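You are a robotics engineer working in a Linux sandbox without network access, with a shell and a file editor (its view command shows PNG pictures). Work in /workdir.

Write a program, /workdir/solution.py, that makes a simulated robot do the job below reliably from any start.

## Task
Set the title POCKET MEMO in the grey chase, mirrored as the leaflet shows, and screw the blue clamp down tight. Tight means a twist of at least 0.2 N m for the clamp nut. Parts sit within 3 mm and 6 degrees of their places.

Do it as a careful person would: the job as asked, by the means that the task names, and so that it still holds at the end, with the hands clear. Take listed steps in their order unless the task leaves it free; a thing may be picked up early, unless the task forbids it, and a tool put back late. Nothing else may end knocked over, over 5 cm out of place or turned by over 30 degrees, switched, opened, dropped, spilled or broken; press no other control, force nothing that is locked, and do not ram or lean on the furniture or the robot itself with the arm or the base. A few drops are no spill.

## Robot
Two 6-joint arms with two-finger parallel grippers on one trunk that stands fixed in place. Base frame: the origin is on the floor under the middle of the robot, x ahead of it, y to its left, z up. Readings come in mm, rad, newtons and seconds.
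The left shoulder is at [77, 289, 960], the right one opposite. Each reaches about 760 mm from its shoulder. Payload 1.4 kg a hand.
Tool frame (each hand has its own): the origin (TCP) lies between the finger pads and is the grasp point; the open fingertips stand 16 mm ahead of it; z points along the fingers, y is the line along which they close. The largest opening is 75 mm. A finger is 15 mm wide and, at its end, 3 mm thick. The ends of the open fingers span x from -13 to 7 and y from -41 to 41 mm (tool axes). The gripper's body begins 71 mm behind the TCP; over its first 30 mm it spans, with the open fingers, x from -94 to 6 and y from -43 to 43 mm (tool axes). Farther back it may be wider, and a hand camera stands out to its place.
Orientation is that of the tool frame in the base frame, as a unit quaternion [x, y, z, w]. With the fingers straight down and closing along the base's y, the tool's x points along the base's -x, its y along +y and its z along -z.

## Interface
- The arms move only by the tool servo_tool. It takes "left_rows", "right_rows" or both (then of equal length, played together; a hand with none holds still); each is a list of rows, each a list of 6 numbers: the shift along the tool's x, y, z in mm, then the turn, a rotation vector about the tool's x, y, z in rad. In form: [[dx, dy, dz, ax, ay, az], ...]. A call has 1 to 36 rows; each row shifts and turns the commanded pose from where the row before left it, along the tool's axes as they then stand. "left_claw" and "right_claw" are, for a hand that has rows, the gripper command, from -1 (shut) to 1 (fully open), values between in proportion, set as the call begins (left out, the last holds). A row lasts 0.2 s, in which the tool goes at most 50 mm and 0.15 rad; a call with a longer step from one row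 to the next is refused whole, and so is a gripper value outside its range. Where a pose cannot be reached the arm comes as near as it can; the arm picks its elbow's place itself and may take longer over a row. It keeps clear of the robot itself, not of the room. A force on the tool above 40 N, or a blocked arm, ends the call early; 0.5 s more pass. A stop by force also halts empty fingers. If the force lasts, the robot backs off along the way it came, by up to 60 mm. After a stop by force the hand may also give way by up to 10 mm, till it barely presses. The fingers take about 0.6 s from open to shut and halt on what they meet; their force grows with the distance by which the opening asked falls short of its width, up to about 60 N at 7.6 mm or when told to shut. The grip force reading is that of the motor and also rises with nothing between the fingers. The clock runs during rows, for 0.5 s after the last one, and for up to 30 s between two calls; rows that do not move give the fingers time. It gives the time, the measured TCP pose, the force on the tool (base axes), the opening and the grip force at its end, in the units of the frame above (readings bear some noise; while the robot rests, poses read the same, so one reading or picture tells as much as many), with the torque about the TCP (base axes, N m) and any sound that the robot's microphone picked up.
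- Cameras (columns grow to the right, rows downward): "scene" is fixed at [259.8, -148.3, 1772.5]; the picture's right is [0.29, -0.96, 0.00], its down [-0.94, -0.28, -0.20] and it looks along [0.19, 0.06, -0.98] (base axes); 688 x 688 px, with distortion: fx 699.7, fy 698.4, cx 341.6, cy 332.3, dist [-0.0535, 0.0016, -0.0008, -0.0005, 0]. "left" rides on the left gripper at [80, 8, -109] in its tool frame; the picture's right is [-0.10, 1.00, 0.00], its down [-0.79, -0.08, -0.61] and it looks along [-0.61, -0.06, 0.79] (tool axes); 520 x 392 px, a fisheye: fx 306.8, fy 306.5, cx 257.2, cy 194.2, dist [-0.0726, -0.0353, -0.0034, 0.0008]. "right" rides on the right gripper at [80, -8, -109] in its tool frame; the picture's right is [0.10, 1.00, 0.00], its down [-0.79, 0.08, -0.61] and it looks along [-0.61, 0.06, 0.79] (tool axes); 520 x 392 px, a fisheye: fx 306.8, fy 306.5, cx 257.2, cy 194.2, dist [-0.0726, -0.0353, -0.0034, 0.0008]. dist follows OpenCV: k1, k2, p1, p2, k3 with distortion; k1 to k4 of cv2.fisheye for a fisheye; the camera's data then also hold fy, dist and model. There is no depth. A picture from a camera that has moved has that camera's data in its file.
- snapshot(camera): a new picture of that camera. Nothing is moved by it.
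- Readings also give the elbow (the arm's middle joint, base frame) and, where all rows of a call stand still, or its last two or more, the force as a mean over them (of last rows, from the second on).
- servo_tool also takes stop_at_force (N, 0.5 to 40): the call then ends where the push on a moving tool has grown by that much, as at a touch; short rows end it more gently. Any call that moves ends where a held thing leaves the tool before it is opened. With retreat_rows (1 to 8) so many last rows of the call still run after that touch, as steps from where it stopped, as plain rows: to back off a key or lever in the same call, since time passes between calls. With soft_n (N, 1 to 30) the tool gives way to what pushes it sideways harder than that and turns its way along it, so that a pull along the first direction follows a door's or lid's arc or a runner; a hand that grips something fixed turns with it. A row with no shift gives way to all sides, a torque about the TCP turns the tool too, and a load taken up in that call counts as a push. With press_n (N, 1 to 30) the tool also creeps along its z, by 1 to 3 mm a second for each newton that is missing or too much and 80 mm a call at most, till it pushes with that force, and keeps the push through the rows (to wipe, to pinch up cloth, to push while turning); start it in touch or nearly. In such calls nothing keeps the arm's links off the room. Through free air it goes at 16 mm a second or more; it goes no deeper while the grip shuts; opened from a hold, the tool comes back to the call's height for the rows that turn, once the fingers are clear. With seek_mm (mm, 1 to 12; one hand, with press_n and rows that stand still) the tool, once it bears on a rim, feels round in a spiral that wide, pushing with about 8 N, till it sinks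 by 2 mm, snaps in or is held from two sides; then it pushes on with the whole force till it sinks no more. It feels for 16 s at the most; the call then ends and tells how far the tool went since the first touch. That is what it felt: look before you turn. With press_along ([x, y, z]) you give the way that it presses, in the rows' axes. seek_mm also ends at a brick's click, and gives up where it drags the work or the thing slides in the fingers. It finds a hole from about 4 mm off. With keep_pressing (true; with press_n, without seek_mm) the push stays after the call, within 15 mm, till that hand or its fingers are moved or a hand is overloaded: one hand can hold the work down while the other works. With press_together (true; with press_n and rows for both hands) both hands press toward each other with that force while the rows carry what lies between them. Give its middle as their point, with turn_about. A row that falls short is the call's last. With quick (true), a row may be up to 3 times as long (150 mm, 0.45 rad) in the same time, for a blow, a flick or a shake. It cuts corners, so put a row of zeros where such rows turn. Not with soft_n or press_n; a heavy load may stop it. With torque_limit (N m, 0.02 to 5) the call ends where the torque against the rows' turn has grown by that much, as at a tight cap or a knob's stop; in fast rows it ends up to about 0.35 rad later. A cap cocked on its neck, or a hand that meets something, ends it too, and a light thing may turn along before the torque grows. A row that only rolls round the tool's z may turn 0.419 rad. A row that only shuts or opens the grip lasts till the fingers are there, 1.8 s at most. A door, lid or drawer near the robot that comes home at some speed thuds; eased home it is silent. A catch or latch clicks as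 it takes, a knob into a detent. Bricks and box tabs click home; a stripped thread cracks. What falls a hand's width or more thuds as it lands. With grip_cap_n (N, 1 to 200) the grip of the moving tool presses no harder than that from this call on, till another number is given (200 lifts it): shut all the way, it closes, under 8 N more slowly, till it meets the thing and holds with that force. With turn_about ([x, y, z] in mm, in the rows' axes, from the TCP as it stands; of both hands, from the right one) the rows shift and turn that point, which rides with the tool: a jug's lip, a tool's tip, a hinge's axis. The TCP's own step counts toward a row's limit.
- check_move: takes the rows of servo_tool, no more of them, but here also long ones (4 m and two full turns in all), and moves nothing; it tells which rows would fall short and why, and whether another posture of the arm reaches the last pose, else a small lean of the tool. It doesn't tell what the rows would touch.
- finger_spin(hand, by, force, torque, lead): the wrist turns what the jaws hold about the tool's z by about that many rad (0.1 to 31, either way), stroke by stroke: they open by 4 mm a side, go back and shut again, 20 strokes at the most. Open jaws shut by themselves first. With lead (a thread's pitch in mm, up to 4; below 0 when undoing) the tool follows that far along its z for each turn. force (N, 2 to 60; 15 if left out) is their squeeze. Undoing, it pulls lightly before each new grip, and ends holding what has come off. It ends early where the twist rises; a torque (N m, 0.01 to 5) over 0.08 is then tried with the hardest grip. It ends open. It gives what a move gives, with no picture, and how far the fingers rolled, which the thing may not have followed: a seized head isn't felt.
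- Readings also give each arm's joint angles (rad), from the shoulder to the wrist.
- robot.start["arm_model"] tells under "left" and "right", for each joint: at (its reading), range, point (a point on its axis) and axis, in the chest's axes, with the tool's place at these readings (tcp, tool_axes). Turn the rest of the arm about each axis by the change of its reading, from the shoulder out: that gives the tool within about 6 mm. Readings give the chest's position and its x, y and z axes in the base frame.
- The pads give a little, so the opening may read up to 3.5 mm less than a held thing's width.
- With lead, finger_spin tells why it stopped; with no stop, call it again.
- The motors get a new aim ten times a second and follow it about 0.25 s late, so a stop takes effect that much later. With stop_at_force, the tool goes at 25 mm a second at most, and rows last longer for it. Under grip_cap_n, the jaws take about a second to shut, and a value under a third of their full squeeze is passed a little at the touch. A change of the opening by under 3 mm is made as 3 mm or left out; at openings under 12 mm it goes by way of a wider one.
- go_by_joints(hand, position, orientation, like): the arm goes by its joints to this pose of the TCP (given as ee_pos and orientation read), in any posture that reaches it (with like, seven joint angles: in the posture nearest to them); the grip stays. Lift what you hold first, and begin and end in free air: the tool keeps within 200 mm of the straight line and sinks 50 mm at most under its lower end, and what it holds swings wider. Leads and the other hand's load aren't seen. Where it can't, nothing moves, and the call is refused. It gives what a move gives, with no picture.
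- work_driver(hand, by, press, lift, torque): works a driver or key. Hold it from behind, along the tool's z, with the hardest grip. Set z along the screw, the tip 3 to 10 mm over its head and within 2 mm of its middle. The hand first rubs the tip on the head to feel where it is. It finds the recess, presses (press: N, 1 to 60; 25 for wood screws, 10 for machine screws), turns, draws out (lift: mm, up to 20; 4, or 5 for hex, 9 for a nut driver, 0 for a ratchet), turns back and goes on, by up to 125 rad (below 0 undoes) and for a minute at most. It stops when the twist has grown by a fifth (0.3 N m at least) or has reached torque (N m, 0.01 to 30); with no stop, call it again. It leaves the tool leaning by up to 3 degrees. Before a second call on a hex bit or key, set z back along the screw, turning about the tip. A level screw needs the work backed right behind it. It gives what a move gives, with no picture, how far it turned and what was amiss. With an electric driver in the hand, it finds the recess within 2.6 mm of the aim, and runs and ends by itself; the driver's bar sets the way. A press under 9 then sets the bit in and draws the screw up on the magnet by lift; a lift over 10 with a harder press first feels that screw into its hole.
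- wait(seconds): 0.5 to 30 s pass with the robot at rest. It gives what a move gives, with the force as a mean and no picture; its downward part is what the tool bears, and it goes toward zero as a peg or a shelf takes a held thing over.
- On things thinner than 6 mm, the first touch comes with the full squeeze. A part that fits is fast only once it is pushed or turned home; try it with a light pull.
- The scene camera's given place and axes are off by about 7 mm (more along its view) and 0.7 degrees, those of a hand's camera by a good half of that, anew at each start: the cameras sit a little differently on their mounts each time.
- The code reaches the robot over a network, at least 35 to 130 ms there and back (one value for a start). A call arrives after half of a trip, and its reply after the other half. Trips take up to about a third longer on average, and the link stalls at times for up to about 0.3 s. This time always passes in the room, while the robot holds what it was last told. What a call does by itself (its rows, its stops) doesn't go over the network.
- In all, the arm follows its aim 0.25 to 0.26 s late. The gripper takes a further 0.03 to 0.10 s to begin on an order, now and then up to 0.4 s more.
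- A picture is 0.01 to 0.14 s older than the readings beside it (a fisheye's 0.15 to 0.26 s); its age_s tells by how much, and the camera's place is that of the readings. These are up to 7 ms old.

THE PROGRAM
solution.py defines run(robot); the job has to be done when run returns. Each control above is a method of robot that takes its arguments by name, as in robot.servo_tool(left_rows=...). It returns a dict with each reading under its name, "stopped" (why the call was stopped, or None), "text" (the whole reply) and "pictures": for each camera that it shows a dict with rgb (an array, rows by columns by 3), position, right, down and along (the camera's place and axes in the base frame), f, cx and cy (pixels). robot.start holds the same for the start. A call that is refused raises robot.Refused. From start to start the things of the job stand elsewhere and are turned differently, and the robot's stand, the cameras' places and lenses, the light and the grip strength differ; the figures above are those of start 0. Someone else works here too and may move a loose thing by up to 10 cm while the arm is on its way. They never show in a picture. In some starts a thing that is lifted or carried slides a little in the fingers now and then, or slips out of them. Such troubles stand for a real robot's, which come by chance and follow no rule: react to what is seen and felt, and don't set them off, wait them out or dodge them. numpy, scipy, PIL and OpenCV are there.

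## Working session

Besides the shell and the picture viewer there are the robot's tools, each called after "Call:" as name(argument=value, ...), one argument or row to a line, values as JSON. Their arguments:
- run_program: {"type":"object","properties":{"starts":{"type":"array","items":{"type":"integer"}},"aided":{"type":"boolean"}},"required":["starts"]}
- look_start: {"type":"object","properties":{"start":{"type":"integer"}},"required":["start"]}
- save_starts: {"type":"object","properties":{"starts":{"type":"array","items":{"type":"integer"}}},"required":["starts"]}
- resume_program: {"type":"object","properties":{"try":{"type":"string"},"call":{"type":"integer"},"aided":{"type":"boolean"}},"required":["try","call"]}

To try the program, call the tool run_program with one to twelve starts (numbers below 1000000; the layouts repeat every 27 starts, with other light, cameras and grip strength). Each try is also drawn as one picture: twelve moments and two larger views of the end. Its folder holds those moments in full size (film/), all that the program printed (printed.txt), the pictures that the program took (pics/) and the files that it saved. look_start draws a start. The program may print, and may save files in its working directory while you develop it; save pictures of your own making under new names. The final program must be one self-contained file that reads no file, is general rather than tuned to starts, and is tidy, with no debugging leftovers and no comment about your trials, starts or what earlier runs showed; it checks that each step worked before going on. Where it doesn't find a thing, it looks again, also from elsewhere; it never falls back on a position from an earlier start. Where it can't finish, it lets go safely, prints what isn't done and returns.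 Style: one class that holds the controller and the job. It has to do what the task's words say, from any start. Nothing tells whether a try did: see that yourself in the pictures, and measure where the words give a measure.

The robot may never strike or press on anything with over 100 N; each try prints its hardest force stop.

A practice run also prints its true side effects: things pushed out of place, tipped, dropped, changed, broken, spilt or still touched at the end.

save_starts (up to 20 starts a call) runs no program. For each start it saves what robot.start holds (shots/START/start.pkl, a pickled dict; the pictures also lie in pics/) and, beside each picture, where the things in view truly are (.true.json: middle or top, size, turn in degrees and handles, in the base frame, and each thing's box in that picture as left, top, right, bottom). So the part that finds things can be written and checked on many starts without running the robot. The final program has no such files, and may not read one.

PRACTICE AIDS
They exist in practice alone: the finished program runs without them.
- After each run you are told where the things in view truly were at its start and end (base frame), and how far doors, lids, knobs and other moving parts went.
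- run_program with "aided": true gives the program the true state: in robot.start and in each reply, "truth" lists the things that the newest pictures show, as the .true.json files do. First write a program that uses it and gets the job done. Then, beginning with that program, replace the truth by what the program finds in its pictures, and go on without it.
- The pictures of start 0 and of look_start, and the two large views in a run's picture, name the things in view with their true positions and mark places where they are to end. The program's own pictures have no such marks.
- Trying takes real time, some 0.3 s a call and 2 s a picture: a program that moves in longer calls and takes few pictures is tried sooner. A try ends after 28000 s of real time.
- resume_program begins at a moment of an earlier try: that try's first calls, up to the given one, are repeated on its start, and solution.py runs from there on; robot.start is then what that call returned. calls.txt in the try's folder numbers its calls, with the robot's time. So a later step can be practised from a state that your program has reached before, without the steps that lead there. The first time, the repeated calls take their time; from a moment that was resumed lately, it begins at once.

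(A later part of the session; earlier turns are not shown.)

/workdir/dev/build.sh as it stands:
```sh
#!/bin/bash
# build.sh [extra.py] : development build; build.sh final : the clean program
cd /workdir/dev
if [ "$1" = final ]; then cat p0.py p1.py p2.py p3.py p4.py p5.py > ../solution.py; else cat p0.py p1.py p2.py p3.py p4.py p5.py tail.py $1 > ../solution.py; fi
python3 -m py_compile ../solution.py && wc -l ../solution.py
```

View /workdir/v/r.png

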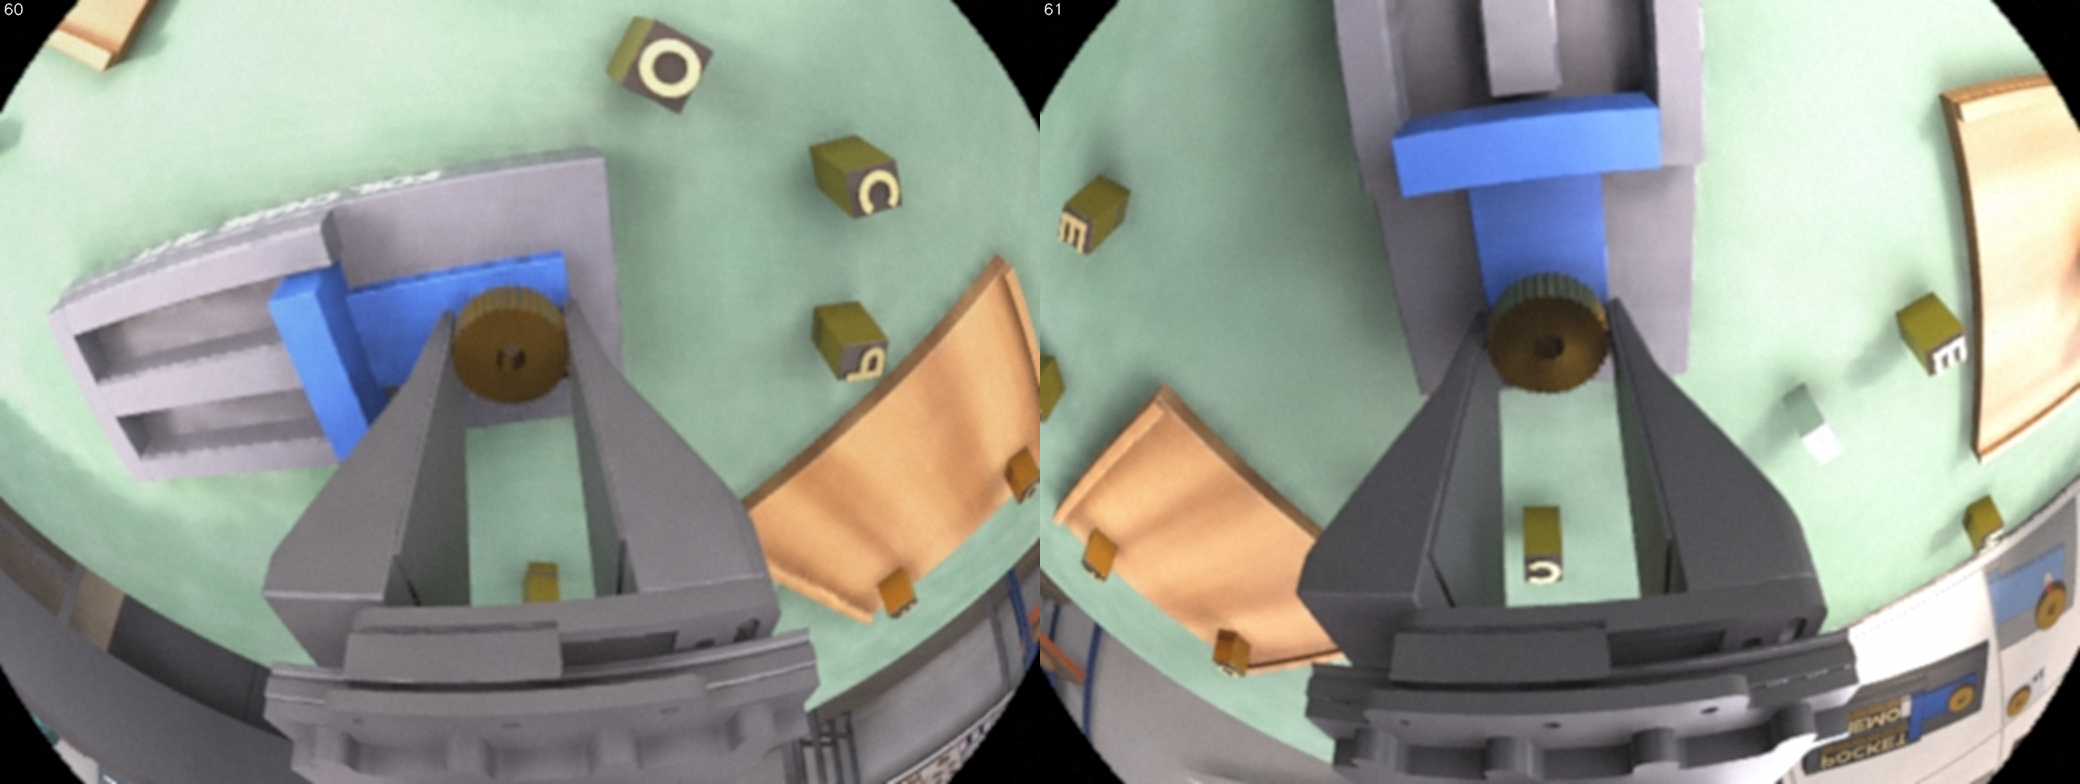

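```bash
cd /workdir; cat build.sh; wc -l dev/p*.py dev/tail.py dev/x*.py; cat dev/p0.py
```

```text
  291 dev/p0.py
  232 dev/p1.py
  143 dev/p2.py
  243 dev/p3.py
  214 dev/p4.py
  590 dev/p5.py
    5 dev/prep.py
   84 dev/tail.py
    3 dev/x1.py
    5 dev/x2.py
   14 dev/x3.py
   46 dev/x4.py
 1870 total
"""Sets the title POCKET MEMO in the chase and screws the clamp down.

Lengths are in mm, angles in rad, poses are 4 x 4 matrices in the base frame.
"""
from types import SimpleNamespace as Record

import cv2
import numpy as np
from numpy import pi, radians
from numpy.linalg import inv, norm
from scipy import ndimage
from scipy.spatial.transform import Rotation

# ---------------------------------------------------------------- geometry

X, Y, Z = np.eye(3)


def rot(vector):
    """Rotation matrices of one or many rotation vectors."""
    vector = np.asarray(vector, float)
    return Rotation.from_rotvec(vector.reshape(-1, 3)).as_matrix().reshape(vector.shape + (3,))


def about(axis, angle):
    return rot(np.multiply.outer(angle, axis))


def frame(R=np.eye(3), p=(0, 0, 0)):
    p = np.asarray(p, float)
    T = np.zeros(np.broadcast_shapes(R.shape[:-2], p.shape[:-1]) + (4, 4))
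    T[..., :3, :3], T[..., :3, 3], T[..., 3, 3] = R, p, 1
    return T


def carry(T, points):
    """Points of a frame, given in its parent; many frames give many sets of points."""
    return np.asarray(points) @ np.swapaxes(T[..., :3, :3], -1, -2) + (T[..., None, :3, 3] if T.ndim > 2 else T[:3, 3])


def nudged(T, step):
    """The pose shifted, and turned about its own origin, along the parent's axes."""
    step = np.asarray(step, float)
    return frame(rot(step[..., 3:]) @ T[..., :3, :3], T[..., :3, 3] + step[..., :3])


def between(A, B):
    """The step that nudges A to B."""
    R = B[..., :3, :3] @ np.swapaxes(A[..., :3, :3], -1, -2)
    turn = Rotation.from_matrix(R.reshape(-1, 3, 3)).as_rotvec().reshape(R.shape[:-1])
    return np.concatenate([B[..., :3, 3] - A[..., :3, 3], turn], -1)


def shifted(T, shift):
    return frame(T[..., :3, :3], T[..., :3, 3] + shift)


def heading(vector):
    return np.arctan2(vector[..., 1], vector[..., 0])


def wrapped(angle, period=2 * pi):
    return (angle + period / 2) % period - period / 2


def grid(*axes):
    return np.stack(np.meshgrid(*axes, indexing='ij'), -1).astype(float)


def span(half, step):
    return np.arange(-round(half / step), round(half / step) + 1) * step


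# ---------------------------------------------------------------- the arms

SIDE = {'left': 1, 'right': -1}
SHOULDER = {hand: np.array([60., 300 * side, 960]) for hand, side in SIDE.items()}
UPPER_ARM, FOREARM, ELBOW_BEND, WRIST, TCP = 264, 252.24, .2401, 74, np.array([44, 0, 166.25])
DOWN = np.diag([-1., 1, -1])
LOWEST = np.array([-2.5, -1.53, .27, -1.53, -1.53, -2.055])
HIGHEST = np.array([2.5, 2.05, 3.05, 1.53, 1.53, 2.055])
STIFFNESS = np.array([80, 80, 80, 10, 10, 10]) * 1e3    # N mm / rad
FRICTION = np.array([6, 22, 16, 10, 8, 10]) * 1e-3      # how far a joint trails its command
LAG = np.array([0, 0, 0, .45, .45, .45])                # rows by which the wrist follows later than the arm
PLAY = np.array([2.2, 0, 0, 0, 1.8, 2.8]) * 1e-3        # lost at each change of direction, unseen by the readings
SLACK = np.array([1.6, 1.5, 1.2, 2.7, 1.7, 2.2]) * 1e-3  # what remains unknown of a joint in any one posture


def wrist_place(q):
    """The wrist from the shoulder, for the joints: swing, shoulder, elbow, wrist pitch, wrist yaw, roll."""
    angles = np.cumsum(q[..., 1:4], -1) - (0, ELBOW_BEND, 0)
    out, up = 20 + np.sin(angles) @ (UPPER_ARM, FOREARM, WRIST), np.cos(angles) @ (UPPER_ARM, FOREARM, WRIST)
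    return np.stack([out * np.cos(q[..., 0]), out * np.sin(q[..., 0]), up], -1)


def forward(hand, q):
    R = about(Z, q[..., 0]) @ about(Y, q[..., 1:4].sum(-1) - pi) @ about(X, q[..., 4]) @ about(Z, q[..., 5]) @ DOWN
    return frame(R, SHOULDER[hand] + wrist_place(q) + R @ TCP)


def inverse(hand, T):
    """Joints for a tool pose; out of reach the elbow comes out beyond its limit."""
    R = T[..., :3, :3]
    wrist = T[..., :3, 3] - R @ TCP - SHOULDER[hand]
    swing = heading(wrist)
    M = about(Z, -swing) @ R @ DOWN
    tilt = pi + np.arctan2(M[..., 0, 2], M[..., 2, 2])
    out = norm(wrist[..., :2], axis=-1) - 20 - WRIST * np.sin(tilt)
    up = wrist[..., 2] - WRIST * np.cos(tilt)
    cosine = (out ** 2 + up ** 2 - UPPER_ARM ** 2 - FOREARM ** 2) / (2 * UPPER_ARM * FOREARM)
    bend = np.arccos(np.clip(cosine, -1, 1))
    shoulder = np.arctan2(out, up) - np.arctan2(FOREARM * np.sin(bend), UPPER_ARM + FOREARM * np.cos(bend))
    elbow = bend + ELBOW_BEND - np.maximum(cosine - 1, 0)
    return np.stack([swing, shoulder, elbow, tilt - shoulder - elbow, -np.arcsin(np.clip(M[..., 1, 2], -1, 1)),
                     np.arctan2(M[..., 1, 0], M[..., 1, 1])], -1)


def leeway(q):
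    """How far the joints stay from their limits, the elbow from straight and the wrist from the trunk."""
    bend = q[..., 2] - ELBOW_BEND
    return np.minimum.reduce([np.minimum(q - LOWEST, HIGHEST - q)[..., [0, 1, 3, 4, 5]].min(-1),
                              .3 * bend * np.maximum(bend, .3) - .1 * (bend < 0), (wrist_place(q)[..., 0] - 147) / 400])


def drag(q):
    """How the joints' friction grows with the weight that they bear."""
    return np.array([1, norm(wrist_place(q)[:2]) / 400, 1, 1 + abs(np.sin(q[1:4].sum())), 1, 1])


def jacobian(hand, q):
    return between(forward(hand, q), forward(hand, q + 1e-4 * np.eye(6))).T / 1e-4


def tool_axes(yaw, pitch=0.):
    """Fingers down, the camera behind them as seen along yaw; pitch swings the fingertips ahead."""
    return about(Z, yaw) @ about(Y, -np.asarray(pitch)) @ DOWN


# ---------------------------------------------------------------- the parts

TABLE, BOARD = 740., 8.
DEPTH, TYPE_HEIGHT, RELIEF, STROKE, CAP = 17., 23., 1.9, 2.6, 6.5
NICK = -6.    # the height of the groove in the side that a letter's foot points to, from its middle
WIDTH = dict(P=12, O=14, C=13, K=13, E=12, T=12, M=16, R=12, F=11, spacer=9)


def arc(x, y, radius, start, end):
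    return [(x + radius * np.cos(a), y + radius * np.sin(a)) for a in radians(np.linspace(start, end, 17))]


GLYPHS = dict(  # half width and strokes of the mirrored faces
    P=(5.3, [[(4, -7), (4, 7)], [(4, 5.2)] + arc(-1.05, 2.25, 2.95, 90, 270) + [(4, -.7)]]),
    O=(6.5, [arc(0, 0, 5.2, 0, 360)]),
    C=(5.6, [arc(-.9, 0, 5.2, -125, 125)]),
    K=(6.2, [[(4.8, -7), (4.8, 7)], [(3.8, -1.3), (-5, 7)], [(.5, 1), (-5.6, -7)]]),
    E=(5.15, [[(3.85, -7), (3.85, 7)], [(4, 5.2), (-6, 5.2)], [(4, 0), (-2.9, 0)], [(4, -5.2), (-6, -5.2)]]),
    T=(5.5, [[(0, -7), (0, 5)], [(-6, 5.2), (6, 5.2)]]),
    M=(7.3, [[(-6, -7), (-6, 7)], [(6, -7), (6, 7)], [(-5.6, 7), (0, -3.2), (5.6, 7)]]),
    R=(5.5, [[(4.2, -7), (4.2, 7)], [(4, 5.2)] + arc(-1.25, 2.25, 2.95, 90, 270) + [(4, -.7)],
             [(-.6, -1), (-4.6, -7)]]),
    F=(4.85, [[(3.55, -7), (3.55, 7)], [(4, 5.2), (-6, 5.2)], [(4, -.2), (-2.7, -.2)]]))


def glyph_image(letter, scale=10):
    """The glyph on a 24 mm square, indexed by x and y."""
    half, strokes = GLYPHS[letter]
    image = np.zeros((24 * scale + 1,) * 2, np.uint8)
    for stroke in strokes:
        corners = np.round((np.array(stroke)[:, ::-1] + 12) * scale).astype(np.int32)
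        cv2.polylines(image, [corners], False, 1, round(STROKE * scale) - 1)
    return image * (abs(grid(*[span(12, 1 / scale)] * 2)) <= (half, CAP)).all(-1).astype(np.float32)


def glyph_bank(yaws):
    """Sample points, and for each letter and yaw the weights and the normalised pattern there."""
    points = grid(span(10, 1), span(10, 1), [0]).reshape(-1, 3)
    points = points[norm(points, axis=1) < 10.1]
    local = (points @ about(Z, yaws))[..., :2]
    weights, patterns = [], []
    for letter in GLYPHS:
        image = cv2.GaussianBlur(glyph_image(letter), (0, 0), 7)
        pattern = ndimage.map_coordinates(image, np.moveaxis((local + 12) * 10, -1, 0), order=1)
        weight = np.clip((np.array([WIDTH[letter], DEPTH]) / 2 + .3 - abs(local)).min(-1), .04, 1)
        weight /= weight.sum(1, keepdims=True)
        pattern -= (weight * pattern).sum(1, keepdims=True)
        weights.append(weight)
        patterns.append(weight * pattern / np.sqrt((weight * pattern ** 2).sum(1, keepdims=True)))
    return Record(points=points, yaws=yaws, weights=np.float32(weights), patterns=np.float32(patterns))


BANK = glyph_bank(radians(np.arange(0, 360, 7.5)))


def glyph_match(samples):
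    """Correlation and contrast of sampled brightness with every letter at every yaw."""
    weights, patterns = (a.reshape(-1, a.shape[-1]).T for a in (BANK.weights, BANK.patterns))
    samples = samples - samples.mean(-1, keepdims=True)
    spread = np.sqrt(np.maximum(samples ** 2 @ weights - (samples @ weights) ** 2, 0) + 4)
    shape = samples.shape[:-1] + BANK.weights.shape[:2]
    return (samples @ patterns / spread).reshape(shape), spread.reshape(shape)


# ---------------------------------------------------------------- pictures

FINGER = np.array([[5.5, 2.5, 16], [-8, 2.5, 16], [6.5, 7, -13], [-28, 7, -13], [6.5, 23, -51], [-62, 23, -51],
                   [6.5, 23, -70], [-94, 23, -70]])    # outer corners of a finger's cross sections
CORNER, CELLS = np.array([170., -640.]), (600, 1280)   # the mapped part of the table, 1 mm a cell


def lens(view, angle):
    k, square = view.dist, angle * angle
    return angle * (1 + square * (k[0] + square * (k[1] + square * (k[2] + square * k[3]))))


def project(view, points, T=None):
    """Pixels of points given in the base frame, or in the frame T."""
    points = carry(inv(view.pose) if T is None else inv(view.pose) @ T, points)
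    radius = np.hypot(points[..., 0], points[..., 1]) + 1e-9
    scale = lens(view, np.minimum(np.arctan2(radius, points[..., 2]), 1.25)) / radius
    return points[..., :2] * scale[..., None] * view.focal + view.centre


def sample(image, pixels, border=cv2.BORDER_REPLICATE):
    places = np.float32(pixels).reshape(-1, pixels.shape[-2], 2)
    return cv2.remap(image, places, None, cv2.INTER_LINEAR, borderMode=border).reshape(pixels.shape[:-1] + image.shape[2:])


def clear(view, pixels):
    """Whether these pixels show the room, not the fingers or the picture's rim."""
    return sample(view.free, pixels, cv2.BORDER_CONSTANT) > .5


def free_pixels(view, tool, opening, margin):
    """Mask of what the hand leaves open; tool is the tool's pose in the base frame."""
    rows, columns = view.rgb.shape[:2]
    hidden = np.zeros((rows, columns), np.uint8)
    for side in (1, -1):
        for i in (0, 2, 4):
            outer = FINGER[i:i + 4]
            corners = (np.vstack([outer, outer * (1, 0, 1)]) + Y * opening / 2) * (1, side, 1)
            cv2.fillConvexPoly(hidden, cv2.convexHull(np.int32(project(view, corners, tool).round())), 1)
    hidden[int(view.centre[1] + .26 * view.focal[1]):] = 1
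    hidden = cv2.dilate(hidden, cv2.getStructuringElement(cv2.MORPH_ELLIPSE, (2 * margin + 1,) * 2))
    inside = norm((grid(range(rows), range(columns))[..., ::-1] - view.centre) / view.focal, axis=-1) < .86
    return np.float32(np.pad((inside & (hidden == 0))[2:-2, 2:-2], 2))


def hide(view, thing):
    """Leaves a part out of all further fits in the view."""
    for box in SHAPES[thing.kind].boxes:
        outer = project(view, corners(box + [[-1.5], [1.5]]), thing.pose)
        cv2.fillConvexPoly(view.free, cv2.convexHull(np.int32(outer.round())), 0)
    view.field = None


def from_above(view, height):
    """The picture laid flat on a level plane, and how many pixels fall on a mm there."""
    points = grid(*[CORNER[i] + np.arange(1.5, CELLS[i], 4) for i in (0, 1)], [height])[:, :, 0]
    ray = view.pose[:3, 3] - points
    detail = view.focal[0] * ray[..., 2] / (ray ** 2).sum(-1)
    pixels, detail = (cv2.resize(np.float32(a), CELLS[::-1]) for a in (project(view, points), detail))
    return sample(view.rgb, pixels), detail * clear(view, pixels)


def peaks(image, gap, least, most):
    """Cells of the strongest local maxima."""
    cells = np.argwhere((image > least) & (image >= cv2.dilate(image, np.ones((gap, gap)))))
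    return cells[np.argsort(-image[tuple(cells.T)])[:most]]


def read_letters(view, height):
    """The glyphs that face up at about this height, each as its letter, its pose from the camera and a score."""
    picture, detail = from_above(view, height)
    red = np.float32(picture[..., 0])
    strokes = cv2.morphologyEx(cv2.GaussianBlur(red, (0, 0), .6), cv2.MORPH_TOPHAT, np.ones((5, 5)))
    gaps = cv2.morphologyEx(cv2.GaussianBlur(red, (0, 0), .6), cv2.MORPH_BLACKHAT, np.ones((9, 9)))
    usable = cv2.erode(detail, np.ones((13, 13))) > .5
    busy = np.sqrt(cv2.GaussianBlur(strokes, (0, 0), 4) * cv2.GaussianBlur(gaps, (0, 0), 4)) * usable
    found = []
    offsets = grid(span(4, 1), span(4, 1)).reshape(-1, 2)
    for cell in peaks(busy, 11, 5, 40):
        scores, _ = glyph_match(sample(red, (cell + offsets[:, None] + BANK.points[:, :2])[..., ::-1]))
        if scores.max() < .55:
            continue
        cells = cell + offsets[scores.max((1, 2)).argmax()] + offsets / 4
        scores, spread = glyph_match(sample(red, (cells[:, None] + BANK.points[:, :2])[..., ::-1]))
        best = place, letter, yaw = np.unravel_index(scores.argmax(), scores.shape)
        if scores[best] > .7 and spread[best] > 8:
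            pose = frame(about(Z, BANK.yaws[yaw]), [*(CORNER + cells[place]), height])
            found.append(Record(kind=list(GLYPHS)[letter], local=inv(view.pose) @ pose, score=scores[best], view=view))
    return foundcat: build.sh: No such file or directory
```

```bash
cd /workdir; cat dev/p1.py dev/p2.py
```

```text
# ---------------------------------------------------------------- edge models

def inside(boxes, points):
    return ((points[:, None] > boxes[:, 0]) & (points[:, None] < boxes[:, 1])).all(2).any(1)


def creases(boxes, step):
    """Rows of point, direction, two face normals and bright side, along the edges of joined boxes."""
    rows = []
    for low, high in boxes:
        for axis in range(3):
            along, u, v = np.roll(np.eye(3), -axis, 0)
            count = max(2, round((high - low) @ along / step))
            shares = grid((np.arange(count) + .5) / count, [0, 1], [0, 1]).reshape(-1, 3) @ [along, u, v]
            points = low + shares * (high - low)
            filled = sum(inside(boxes, points + .05 * (i * u + j * v)) for i in (-1, 1) for j in (-1, 1))
            rows += [np.r_[point, along, np.zeros(9)] for point in points[filled % 2 == 1]]
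    return rows


def circle(centre, radius, step, top, side):
    """The same for a level circle, whose top and side faces look up or down, out or in."""
    outward = about(Z, np.linspace(0, 2 * pi, round(2 * pi * radius / step), endpoint=False)) @ X
    return [np.r_[centre + radius * out, np.cross(Z, out), top * Z, side * out if side else top * Z, 0, 0, 0]
            for out in outward]


def outline(letter, height):
    """The same for a glyph."""
    image = glyph_image(letter)
    slope = np.stack(np.gradient(cv2.GaussianBlur(image, (0, 0), 4)) + (0 * image,), -1)
    rows = []
    for contour in cv2.findContours(np.uint8(image), cv2.RETR_LIST, cv2.CHAIN_APPROX_NONE)[0]:
        for j, i in contour[::13, 0]:
            inward = slope[i, j] / norm(slope[i, j])
            rows.append(np.r_[i / 10 - 12, j / 10 - 12, height, np.cross(Z, inward), Z, Z, inward])
    return rows


def shape(boxes, rows):
    boxes, rows = np.array(boxes, float), np.array(rows)
    bounds = np.array([boxes[:, 0].min(0), boxes[:, 1].max(0)])
    return Record(boxes=boxes, bounds=bounds, high=bounds[1], points=rows[:, :3],
                  along=rows[:, 3:6], faces=rows[:, 6:12].reshape(-1, 2, 3), bright=rows[:, 12:])


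def block_shape(width, height, relief, letter=None):
    half = np.array([width, DEPTH - .2, height]) / 2
    body = np.array([[-half, half - relief * Z]])
    model = shape(body, creases(body, 2) + (outline(letter, height / 2) if letter else []))
    model.bounds[1] = half
    return model


RAIL, WALL, SLOT, STUD = 11.9, 71.4, 15.8, np.array([-56.5, 0, 17])    # in the chase's frame, from its floor
CHASE = np.array([[[-83, -35.9, -11.9], [83, 35.9, 0]], [[WALL, -34.4, 0], [82, 34.4, RAIL]],
                  [[-20.5, 25.3, 0], [WALL, 34.4, RAIL]], [[-20.5, -34.4, 0], [WALL, -25.3, RAIL]],
                  [[-3.4, -6.35, 0], [WALL, 6.35, RAIL]]])
CLAMP = np.array([[[20, -24, -10], [32, 24, 10]], [[-32, -13.9, -10], [20, 13.9, -5.3]]])
BOARDS = np.array([[[-77, -75, 0], [77, 75, BOARD]], [[-78, 75, 0], [78, 80, 12]], [[-78, -80, 0], [78, -75, 12]]])
HOLE = np.array([-18., 0, -5.3])
NUT_RADIUS, NUT_HEIGHT = 12.75, 13.


def nut_shape():
    """A knurled disc on a low collar, which stays hidden."""
    halves, top = np.array([[12, 4, 0], [9, 9, 0], [4, 12, 0]]) + Z * NUT_HEIGHT / 2, Z * NUT_HEIGHT / 2
    model = shape(np.stack([3 * Z - halves, halves], 1), circle(top, NUT_RADIUS, 2, 1, 1)
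                  + circle(3 * Z - top, NUT_RADIUS, 2, -1, 1) + circle(top, 3.1, 1.5, 1, 0))
    model.bounds[0] = -model.high
    return model


def fingers_shape():
    """The outline of the open fingers as their camera sees it."""
    lines = (((6.5, 2, 15), (6.5, 7, -13), Y, 14), ((6.5, 7, -13), (6.5, 20.3, -45), Y, 12),
             ((6.5, .2, 16), (-8, .2, 16), -Y, 4), ((-8, .2, 16), (-40, .2, -30), -Y, 14),
             ((6.5, .3, 13.8), (6.5, 1.5, 13.8), Z, 2))
    rows = [np.r_[point + 37.5 * Y, np.subtract(end, start) / norm(np.subtract(end, start)), np.zeros(6), bright]
            * np.tile((1, side, 1), 5) for side in (1, -1) for start, end, bright, count in lines
            for point in np.linspace(start, end, count + 2)[1:-1]]
    return shape([np.zeros((2, 3))], rows)


SHAPES = {letter: block_shape(WIDTH[letter], TYPE_HEIGHT, RELIEF, letter) for letter in GLYPHS}
SHAPES.update(spacer=block_shape(WIDTH['spacer'], 20, 0), block=block_shape(13, TYPE_HEIGHT, RELIEF), nut=nut_shape(),
              chase=shape(CHASE, creases(CHASE, 3)), board=shape(BOARDS, creases(BOARDS, 7)), fingers=fingers_shape(),
              ends=shape(CHASE, [row for row in creases(CHASE, 1.5) if row[4]]),
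              clamp=shape(CLAMP, creases(CLAMP, 2.5) + circle(HOLE, 3.3, 1.5, 1, 0)))


def blocked(boxes, eye, points):
    """Whether the boxes hide the points from the eye."""
    rays = (points - eye)[:, None] + 1e-9
    near, far = (boxes[:, 0] + .2 - eye) / rays, (boxes[:, 1] - .2 - eye) / rays
    enter, leave = np.minimum(near, far).max(2), np.maximum(near, far).min(2)
    return ((enter < leave) & (enter < 1) & (leave > 0)).any(1)


def edges_in_view(view, kind, pose, others=()):
    """Which edge points of a part show, their pixels, the edges' normals there and their bright side."""
    model = SHAPES[kind]
    eye = carry(inv(pose), view.pose[:3, 3])
    shown = (model.faces * (eye - model.points)[:, None]).sum(2).max(1) >= 0
    shown &= ~blocked(model.boxes, eye, model.points)
    for other in others:
        T = inv(other.pose) @ pose
        shown &= ~blocked(SHAPES[other.kind].boxes, carry(T, eye), carry(T, model.points))
    pixels, ahead, lighter = project(view, model.points + .1 * np.stack([0 * model.along, model.along, model.bright]), pose)
    length = norm(ahead - pixels, axis=1)
    shown &= clear(view, pixels) & (length > .03)
    normals = (ahead - pixels)[shown, ::-1] * (-1, 1) / length[shown, None]
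    return shown, pixels[shown], normals, np.sign(((lighter - pixels)[shown] * normals).sum(1))


def edge_field(view):
    """Edge strength, with the doubled direction of the gradient as its phase."""
    if view.field is None:
        smooth = cv2.GaussianBlur(view.tone, (0, 0), .7)
        gradient = (cv2.Sobel(smooth, cv2.CV_32F, 1, 0) + 1j * cv2.Sobel(smooth, cv2.CV_32F, 0, 1)) / 8
        doubled = (gradient ** 2).sum(2)
        field = doubled / (abs(doubled) + 50) * view.free
        field = np.float32(np.dstack([field.real, field.imag]))
        view.field = field - cv2.GaussianBlur(field, (0, 0), 4)
    return view.field


def sweep(views, kind, pose, turns, shifts, others=(), every=1, axis=Z):
    """Edge support for a part turned about the axis and shifted: its sum, and the points that count."""
    total, count = np.zeros((2, len(turns), len(shifts)))
    for view in views:
        for i, turn in enumerate(turns):
            turned = nudged(pose, np.r_[0, 0, 0, turn * axis])
            shown, pixels, normals, _ = edges_in_view(view, kind, turned, others)
            if shown.sum() < 8:
                continue
            points = carry(turned, SHAPES[kind].points[shown][::every])
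            pixels, normals = pixels[::every], normals[::every]
            slopes = project(view, points + np.eye(3)[:, None]) - pixels
            found = sample(edge_field(view), pixels + np.tensordot(shifts, slopes, 1), cv2.BORDER_CONSTANT)
            phase = np.stack([normals[:, 0] ** 2 - normals[:, 1] ** 2, 2 * normals.prod(1)], 1)
            total[i] += found.reshape(len(shifts), -1) @ np.float32(phase.ravel())
            count[i] += len(pixels)
    return total, count


def nearest_edges(view, pixels, normals, bright, reach):
    """Offsets along the normals to the likeliest edge, and its steepness."""
    steps = span(reach + 1, .5)
    places = pixels[:, None] + normals[:, None] * steps[:, None]
    profile = sum(sample(view.tone, places + (normals[:, None, ::-1] * (side, -side))) for side in (-1, 0, 1)) / 3
    change = profile[:, 2:] - profile[:, :-2]
    slope = np.where(bright[:, None] == 0, norm(change, axis=2), np.maximum(change.sum(2) * bright[:, None], 0) / 1.7)
    before, at, after = slope[:, :-2], slope[:, 1:-1], slope[:, 2:]
    merit = np.sqrt(at) * ((at >= before) & (at >= after)) * np.exp(-(steps[2:-2] / reach) ** 2)
    best = np.arange(len(pixels)), merit.argmax(1)
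    vertex = (before - after)[best] / np.minimum((before - 2 * at + after)[best], -1e-6) / 4
    return steps[2:-2][best[1]] + np.clip(vertex, -.5, .5), at[best] * (merit[best] > 0)


def misfit(mark, pose):
    """How far the marked edges lie from the part at this pose, and how that changes with a nudge."""
    points = carry(pose, mark.points)
    pixels = project(mark.view, points + np.array([0 * X, X, Y, Z])[:, None] * .1)
    push = ((pixels[1:] - pixels[0]) * mark.normals).sum(2).T / .1
    return ((mark.pixels - pixels[0]) * mark.normals).sum(1), np.hstack([push, np.cross(points - pose[:3, 3], push)])


def refine(views, kind, guess, spread, others=(), reaches=(3, 2, 2, 1.5)):
    """Fits a part's edges in the views; spread holds the likely nudges of the guess as its columns."""
    amounts, pose, marks = np.zeros(spread.shape[1]), guess, []
    for reach in reaches:
        marks = []
        for view in views:
            shown, pixels, normals, bright = edges_in_view(view, kind, pose, others)
            if shown.sum() >= 12:
                offsets, slope = nearest_edges(view, pixels, normals, bright, reach)
                marks.append(Record(view=view, shown=shown, points=SHAPES[kind].points[shown], normals=normals,
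                                    pixels=pixels + normals * offsets[:, None], strength=slope ** 2 / (slope ** 2 + 30)))
        if not marks:
            return Record(kind=kind, pose=guess, marks=[], score=0, count=0)
        linear, start = [misfit(mark, pose) for mark in marks], amounts
        for _ in range(4):
            matrix, vector = np.eye(len(amounts)), 0
            for mark, (gap, change) in zip(marks, linear):
                change = change @ spread
                mark.weights = mark.strength / (1 + ((gap - change @ (amounts - start)) / (.45 * reach)) ** 2) ** 2
                weighted = change.T * mark.weights * min(.7, 50 / (mark.weights.sum() + 1e-9))
                matrix, vector = matrix + weighted @ change, vector + weighted @ (gap + change @ start)
            amounts = np.linalg.solve(matrix, vector)
        pose = nudged(guess, spread @ amounts)
    weights = np.concatenate([mark.weights for mark in marks])
    return Record(kind=kind, pose=pose, marks=marks, score=weights.mean(), count=len(weights))


def loose(across, height, tilt, turn):
    """The spread of a pose: mm across and in height, degrees of tilt and of turn."""
    return np.diag([across, across, height, *radians([tilt, tilt, turn])])


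# ---------------------------------------------------------------- the hands' true places

# Likely size of an arm's errors: six joint zeros, two wrist flexes, the shoulder's place and lean.
ERRORS = np.array([.003, .003, .003, .04, .025, .03, .009, .005, 2, 2, 2, .003, .003])


def true_tool(hand, q, errors):
    """Where the tool truly is when the joints stand at q."""
    tilt = q[..., 1:4].sum(-1)
    wrist = about(Z, q[..., 0]) @ about(Y, tilt - pi)
    weight = (np.cross(Z, forward(hand, q)[..., :3, :3] @ (TCP - (35, 0, 90)))[..., None, :] @ wrist)[..., 0, :]
    loads = np.stack([(weight[..., 1] + WRIST * np.sin(tilt)) / 150, weight[..., 0] / 80], -1)
    shoulder = (np.sin(q[..., 1]) + np.sin(q[..., 1] + q[..., 2] - ELBOW_BEND) + loads[..., 0] / 2) / 2
    q = q + errors[..., :6]
    q[..., 0] -= .26 * errors[..., 4]    # the readings are zeroed at the fingertips, so wrist errors come offset
    q[..., 1] += .011 * shoulder
    q[..., 2] += .0034
    q[..., 3:5] += (errors[..., 6:8] + (.024, .012)) * loads
    place = SHOULDER[hand] + errors[..., 8:11] + 238 * errors[..., 3:4] * X - Z
    lean = rot((errors[..., 11:] - (0, .013)) @ np.eye(3)[:2])
    return frame(lean, place) @ shifted(forward(hand, q), -SHOULDER[hand])


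def solve(arm, T):
    """The joints that truly bring the arm's tool to the pose; they are beyond their limits where none do."""
    q = inverse(arm.hand, T)
    for _ in range(4):
        q = np.clip(q, LOWEST, HIGHEST)
        q = inverse(arm.hand, T @ inv(true_tool(arm.hand, q, arm.errors)) @ forward(arm.hand, q))
    return q


# ---------------------------------------------------------------- calibration

def toned(rgb):
    return cv2.GaussianBlur(np.float32((rgb / 130) ** 1.3 * 100), (0, 0), .5)


def fit_mount(views, mount):
    """The camera's true pose on the hand, from the outline of the open fingers."""
    view = Record(**vars(views[0]))
    view.tone = toned(np.percentile([other.rgb for other in views], 70, axis=0))
    view.free, view.field, view.pose = np.ones_like(view.free), None, mount
    shifts = grid(span(11, .7), span(11, .7), span(10, 2)).reshape(-1, 3) @ mount[:3, :3].T
    support, _ = sweep([view], 'fingers', np.eye(4), [0], shifts)
    fit = refine([view], 'fingers', frame(p=shifts[support.argmax()]), loose(4, 4, .4, .4))
    return inv(fit.pose) @ mount if fit.score > .55 else None


def aim(view):
    """Sets the camera's pose from the arm's model, with its change by the arm's errors and slack."""
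    arm, count = view.arm, len(ERRORS)
    trials = np.r_[arm.errors, view.slack] + 1e-4 * np.eye(count + 7, count + 6, -1)
    poses = true_tool(arm.hand, view.q + trials[:, count:], trials[:, :count]) @ arm.mount
    view.pose, view.change = poses[0], between(poses[0], poses[1:]).T / 1e-4


def adjust(views, marks, blurs):
    """Fits the arms' errors, the views' slack and the things' poses to the marks, in ever sharper rounds."""
    arms, things = ({id(item): item for item in items}.values()
                    for items in ([view.arm for view in views], [mark.thing for mark in marks]))
    for thing in things:
        thing.step = between(thing.guess, thing.pose)
    unknowns = ([(arm.errors, arm.learnt, arm.doubt) for arm in arms] + [(view.slack, 0 * SLACK, SLACK) for view in views]
                + [(thing.step, 0 * thing.step, np.diag(thing.spread)) for thing in things])
    ends = np.cumsum([len(values) for values, _, _ in unknowns])
    cells = {id(values): np.arange(end - len(values), end) for (values, _, _), end in zip(unknowns, ends)}
    for blur in blurs:
        now, expected, doubt = map(np.concatenate, zip(*unknowns))
        matrix, vector = np.diag(doubt ** -2), (expected - now) / doubt ** 2
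        for mark in marks:
            view, thing = mark.view, mark.thing
            gap, change = misfit(mark, thing.pose)
            swing = np.cross(view.change[3:].T, thing.pose[:3, 3] - view.pose[:3, 3]).T
            change = change @ np.hstack([-view.change - np.vstack([swing, 0 * swing]), np.eye(6)])
            weights = mark.weights * min(.7, 50 / mark.weights.sum())
            weighted = change.T * weights / (blur ** 2 + np.average(gap ** 2, weights=weights))
            index = np.concatenate([cells[id(values)] for values in (view.arm.errors, view.slack, thing.step)])
            matrix[np.ix_(index, index)] += weighted @ change
            vector[index] += weighted @ gap
        step = np.linalg.solve(matrix, vector)
        for values, _, _ in unknowns:
            values += step[cells[id(values)]]
        for view in views:
            aim(view)
        for thing in things:
            thing.pose = nudged(thing.guess, thing.step)


def sighted(sighting, height):
    """Where a glyph that was seen would be at this height."""
    eye, pose = sighting.view.pose[:3, 3], sighting.view.pose @ sighting.local
    return frame(about(Z, heading(pose[:3, 0])), eye + (pose[:3, 3] - eye) * (height - eye[2]) / (pose[2, 3] - eye[2]))


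def gather(sightings, reach):
    """Joins the sightings of each glyph to a standing letter with its marks."""
    things, top = [], TABLE + BOARD / 2 + TYPE_HEIGHT
    for sighting in sorted(sightings, key=lambda sighting: -sighting.score):
        pose = shifted(sighted(sighting, top), -TYPE_HEIGHT / 2 * Z)
        round_glyph = sighting.kind == 'O'
        alike = [thing for thing in things if thing.kind == sighting.kind and apart(thing.pose, pose) < reach
                 and (round_glyph or abs(between(thing.pose, pose)[5]) < .35)]
        thing = min(alike, key=lambda thing: apart(thing.pose, pose), default=None)
        if thing is None:
            thing = Record(kind=sighting.kind, pose=pose, guess=pose, spread=loose(40, 5, .01, 10), marks=[], score=0)
            things.append(thing)
        if all(mark.view is not sighting.view for mark in thing.marks):
            points = np.array([X, -X, Y, -Y] * 2) * (0 if round_glyph else 4)
            thing.score += sighting.score - .68
            thing.marks.append(Record(view=sighting.view, thing=thing, points=points + Z * TYPE_HEIGHT / 2,
                                      pixels=project(sighting.view, points, sighting.view.pose @ sighting.local),
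                                      normals=np.repeat(np.eye(2), 4, 0), weights=np.ones(8)))
    return sorted(things, key=lambda thing: -thing.score)


def apart(A, B):
    return norm(A[..., :2, 3] - B[..., :2, 3], axis=-1)


def corners(box):
    return grid(*zip(*box)).reshape(-1, 3)


def extent(kind, pose):
    """The heights of a part's lowest and highest point."""
    if kind == 'nut':
        return pose[2, 3] + np.array([-1, 1]) * (NUT_RADIUS * norm(pose[:2, 2]) + NUT_HEIGHT / 2 * abs(pose[2, 2]))
    return np.sort(carry(pose, corners(SHAPES[kind].bounds))[:, 2])[[0, -1]]


def rested(kind, pose, levels):
    """The pose with the part's lowest point on the nearest of these levels."""
    return shifted(pose, Z * min(np.subtract(levels, extent(kind, pose)[0]), key=abs))


def around(things, pose, reach=110):
    return [thing for thing in things if 3 < norm(thing.pose[:3, 3] - pose[:3, 3]) < reach]


def edge_marks(views, things):
    """The things' edges in each view that shows them well."""
    marks, shifts = [], grid(span(3, 1), span(3, 1), [0]).reshape(-1, 3)
    for thing in things:
        others = around(things, thing.pose)
        for view in views:
            if norm(thing.pose[:3, 3] - view.pose[:3, 3]) > 330:
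                continue
            support, count = sweep([view], thing.kind, thing.pose, [0], shifts, others)
            if count.max() > .3 * len(SHAPES[thing.kind].points):
                fit = refine([view], thing.kind, shifted(thing.pose, shifts[support.argmax()]), loose(2, 1.5, .7, 2), others)
                marks += [Record(thing=thing, **vars(mark)) for mark in fit.marks if fit.score > .45]
    return marks


def calibrate(views):
    """Learns the arms' errors from the letters that stand about, and returns those letters."""
    for reach, kinds in ((45, 'PCKEMRF'), (20, GLYPHS), (9, GLYPHS)):
        sightings = [one for view in views for one in read_letters(view, TABLE + BOARD / 2 + TYPE_HEIGHT)]
        letters = [thing for thing in gather([one for one in sightings if one.kind in kinds], reach)
                   if thing.score > (.5 if thing.kind == 'T' else .2) and len(thing.marks) > 1]
        adjust(views, [mark for thing in letters for mark in thing.marks], np.geomspace(reach / 2, 1, 6))
    marks = edge_marks(views, letters)
    adjust(views, marks, (1, 1))
    heights, offsets = np.array([thing.pose[2, 3] - TYPE_HEIGHT / 2 for thing in letters]), span(5, .25)
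    misses = abs(abs(heights - offsets[:, None] - TABLE - BOARD / 2) - BOARD / 2)
    offset = offsets[(np.minimum(misses, 2).sum(1) + (offsets / 3) ** 2).argmin()]
    for thing in letters:
        thing.guess = rested(thing.kind, shifted(thing.pose, -offset * Z), (TABLE, TABLE + BOARD))
        thing.spread = loose(10, .3 if abs(thing.guess[2, 3] + offset - thing.pose[2, 3]) < 2 else 5, .01, 10)
    adjust(views, marks, (1, 1))
    adjust(views, edge_marks(views, letters), (1, 1))
    return letters
```

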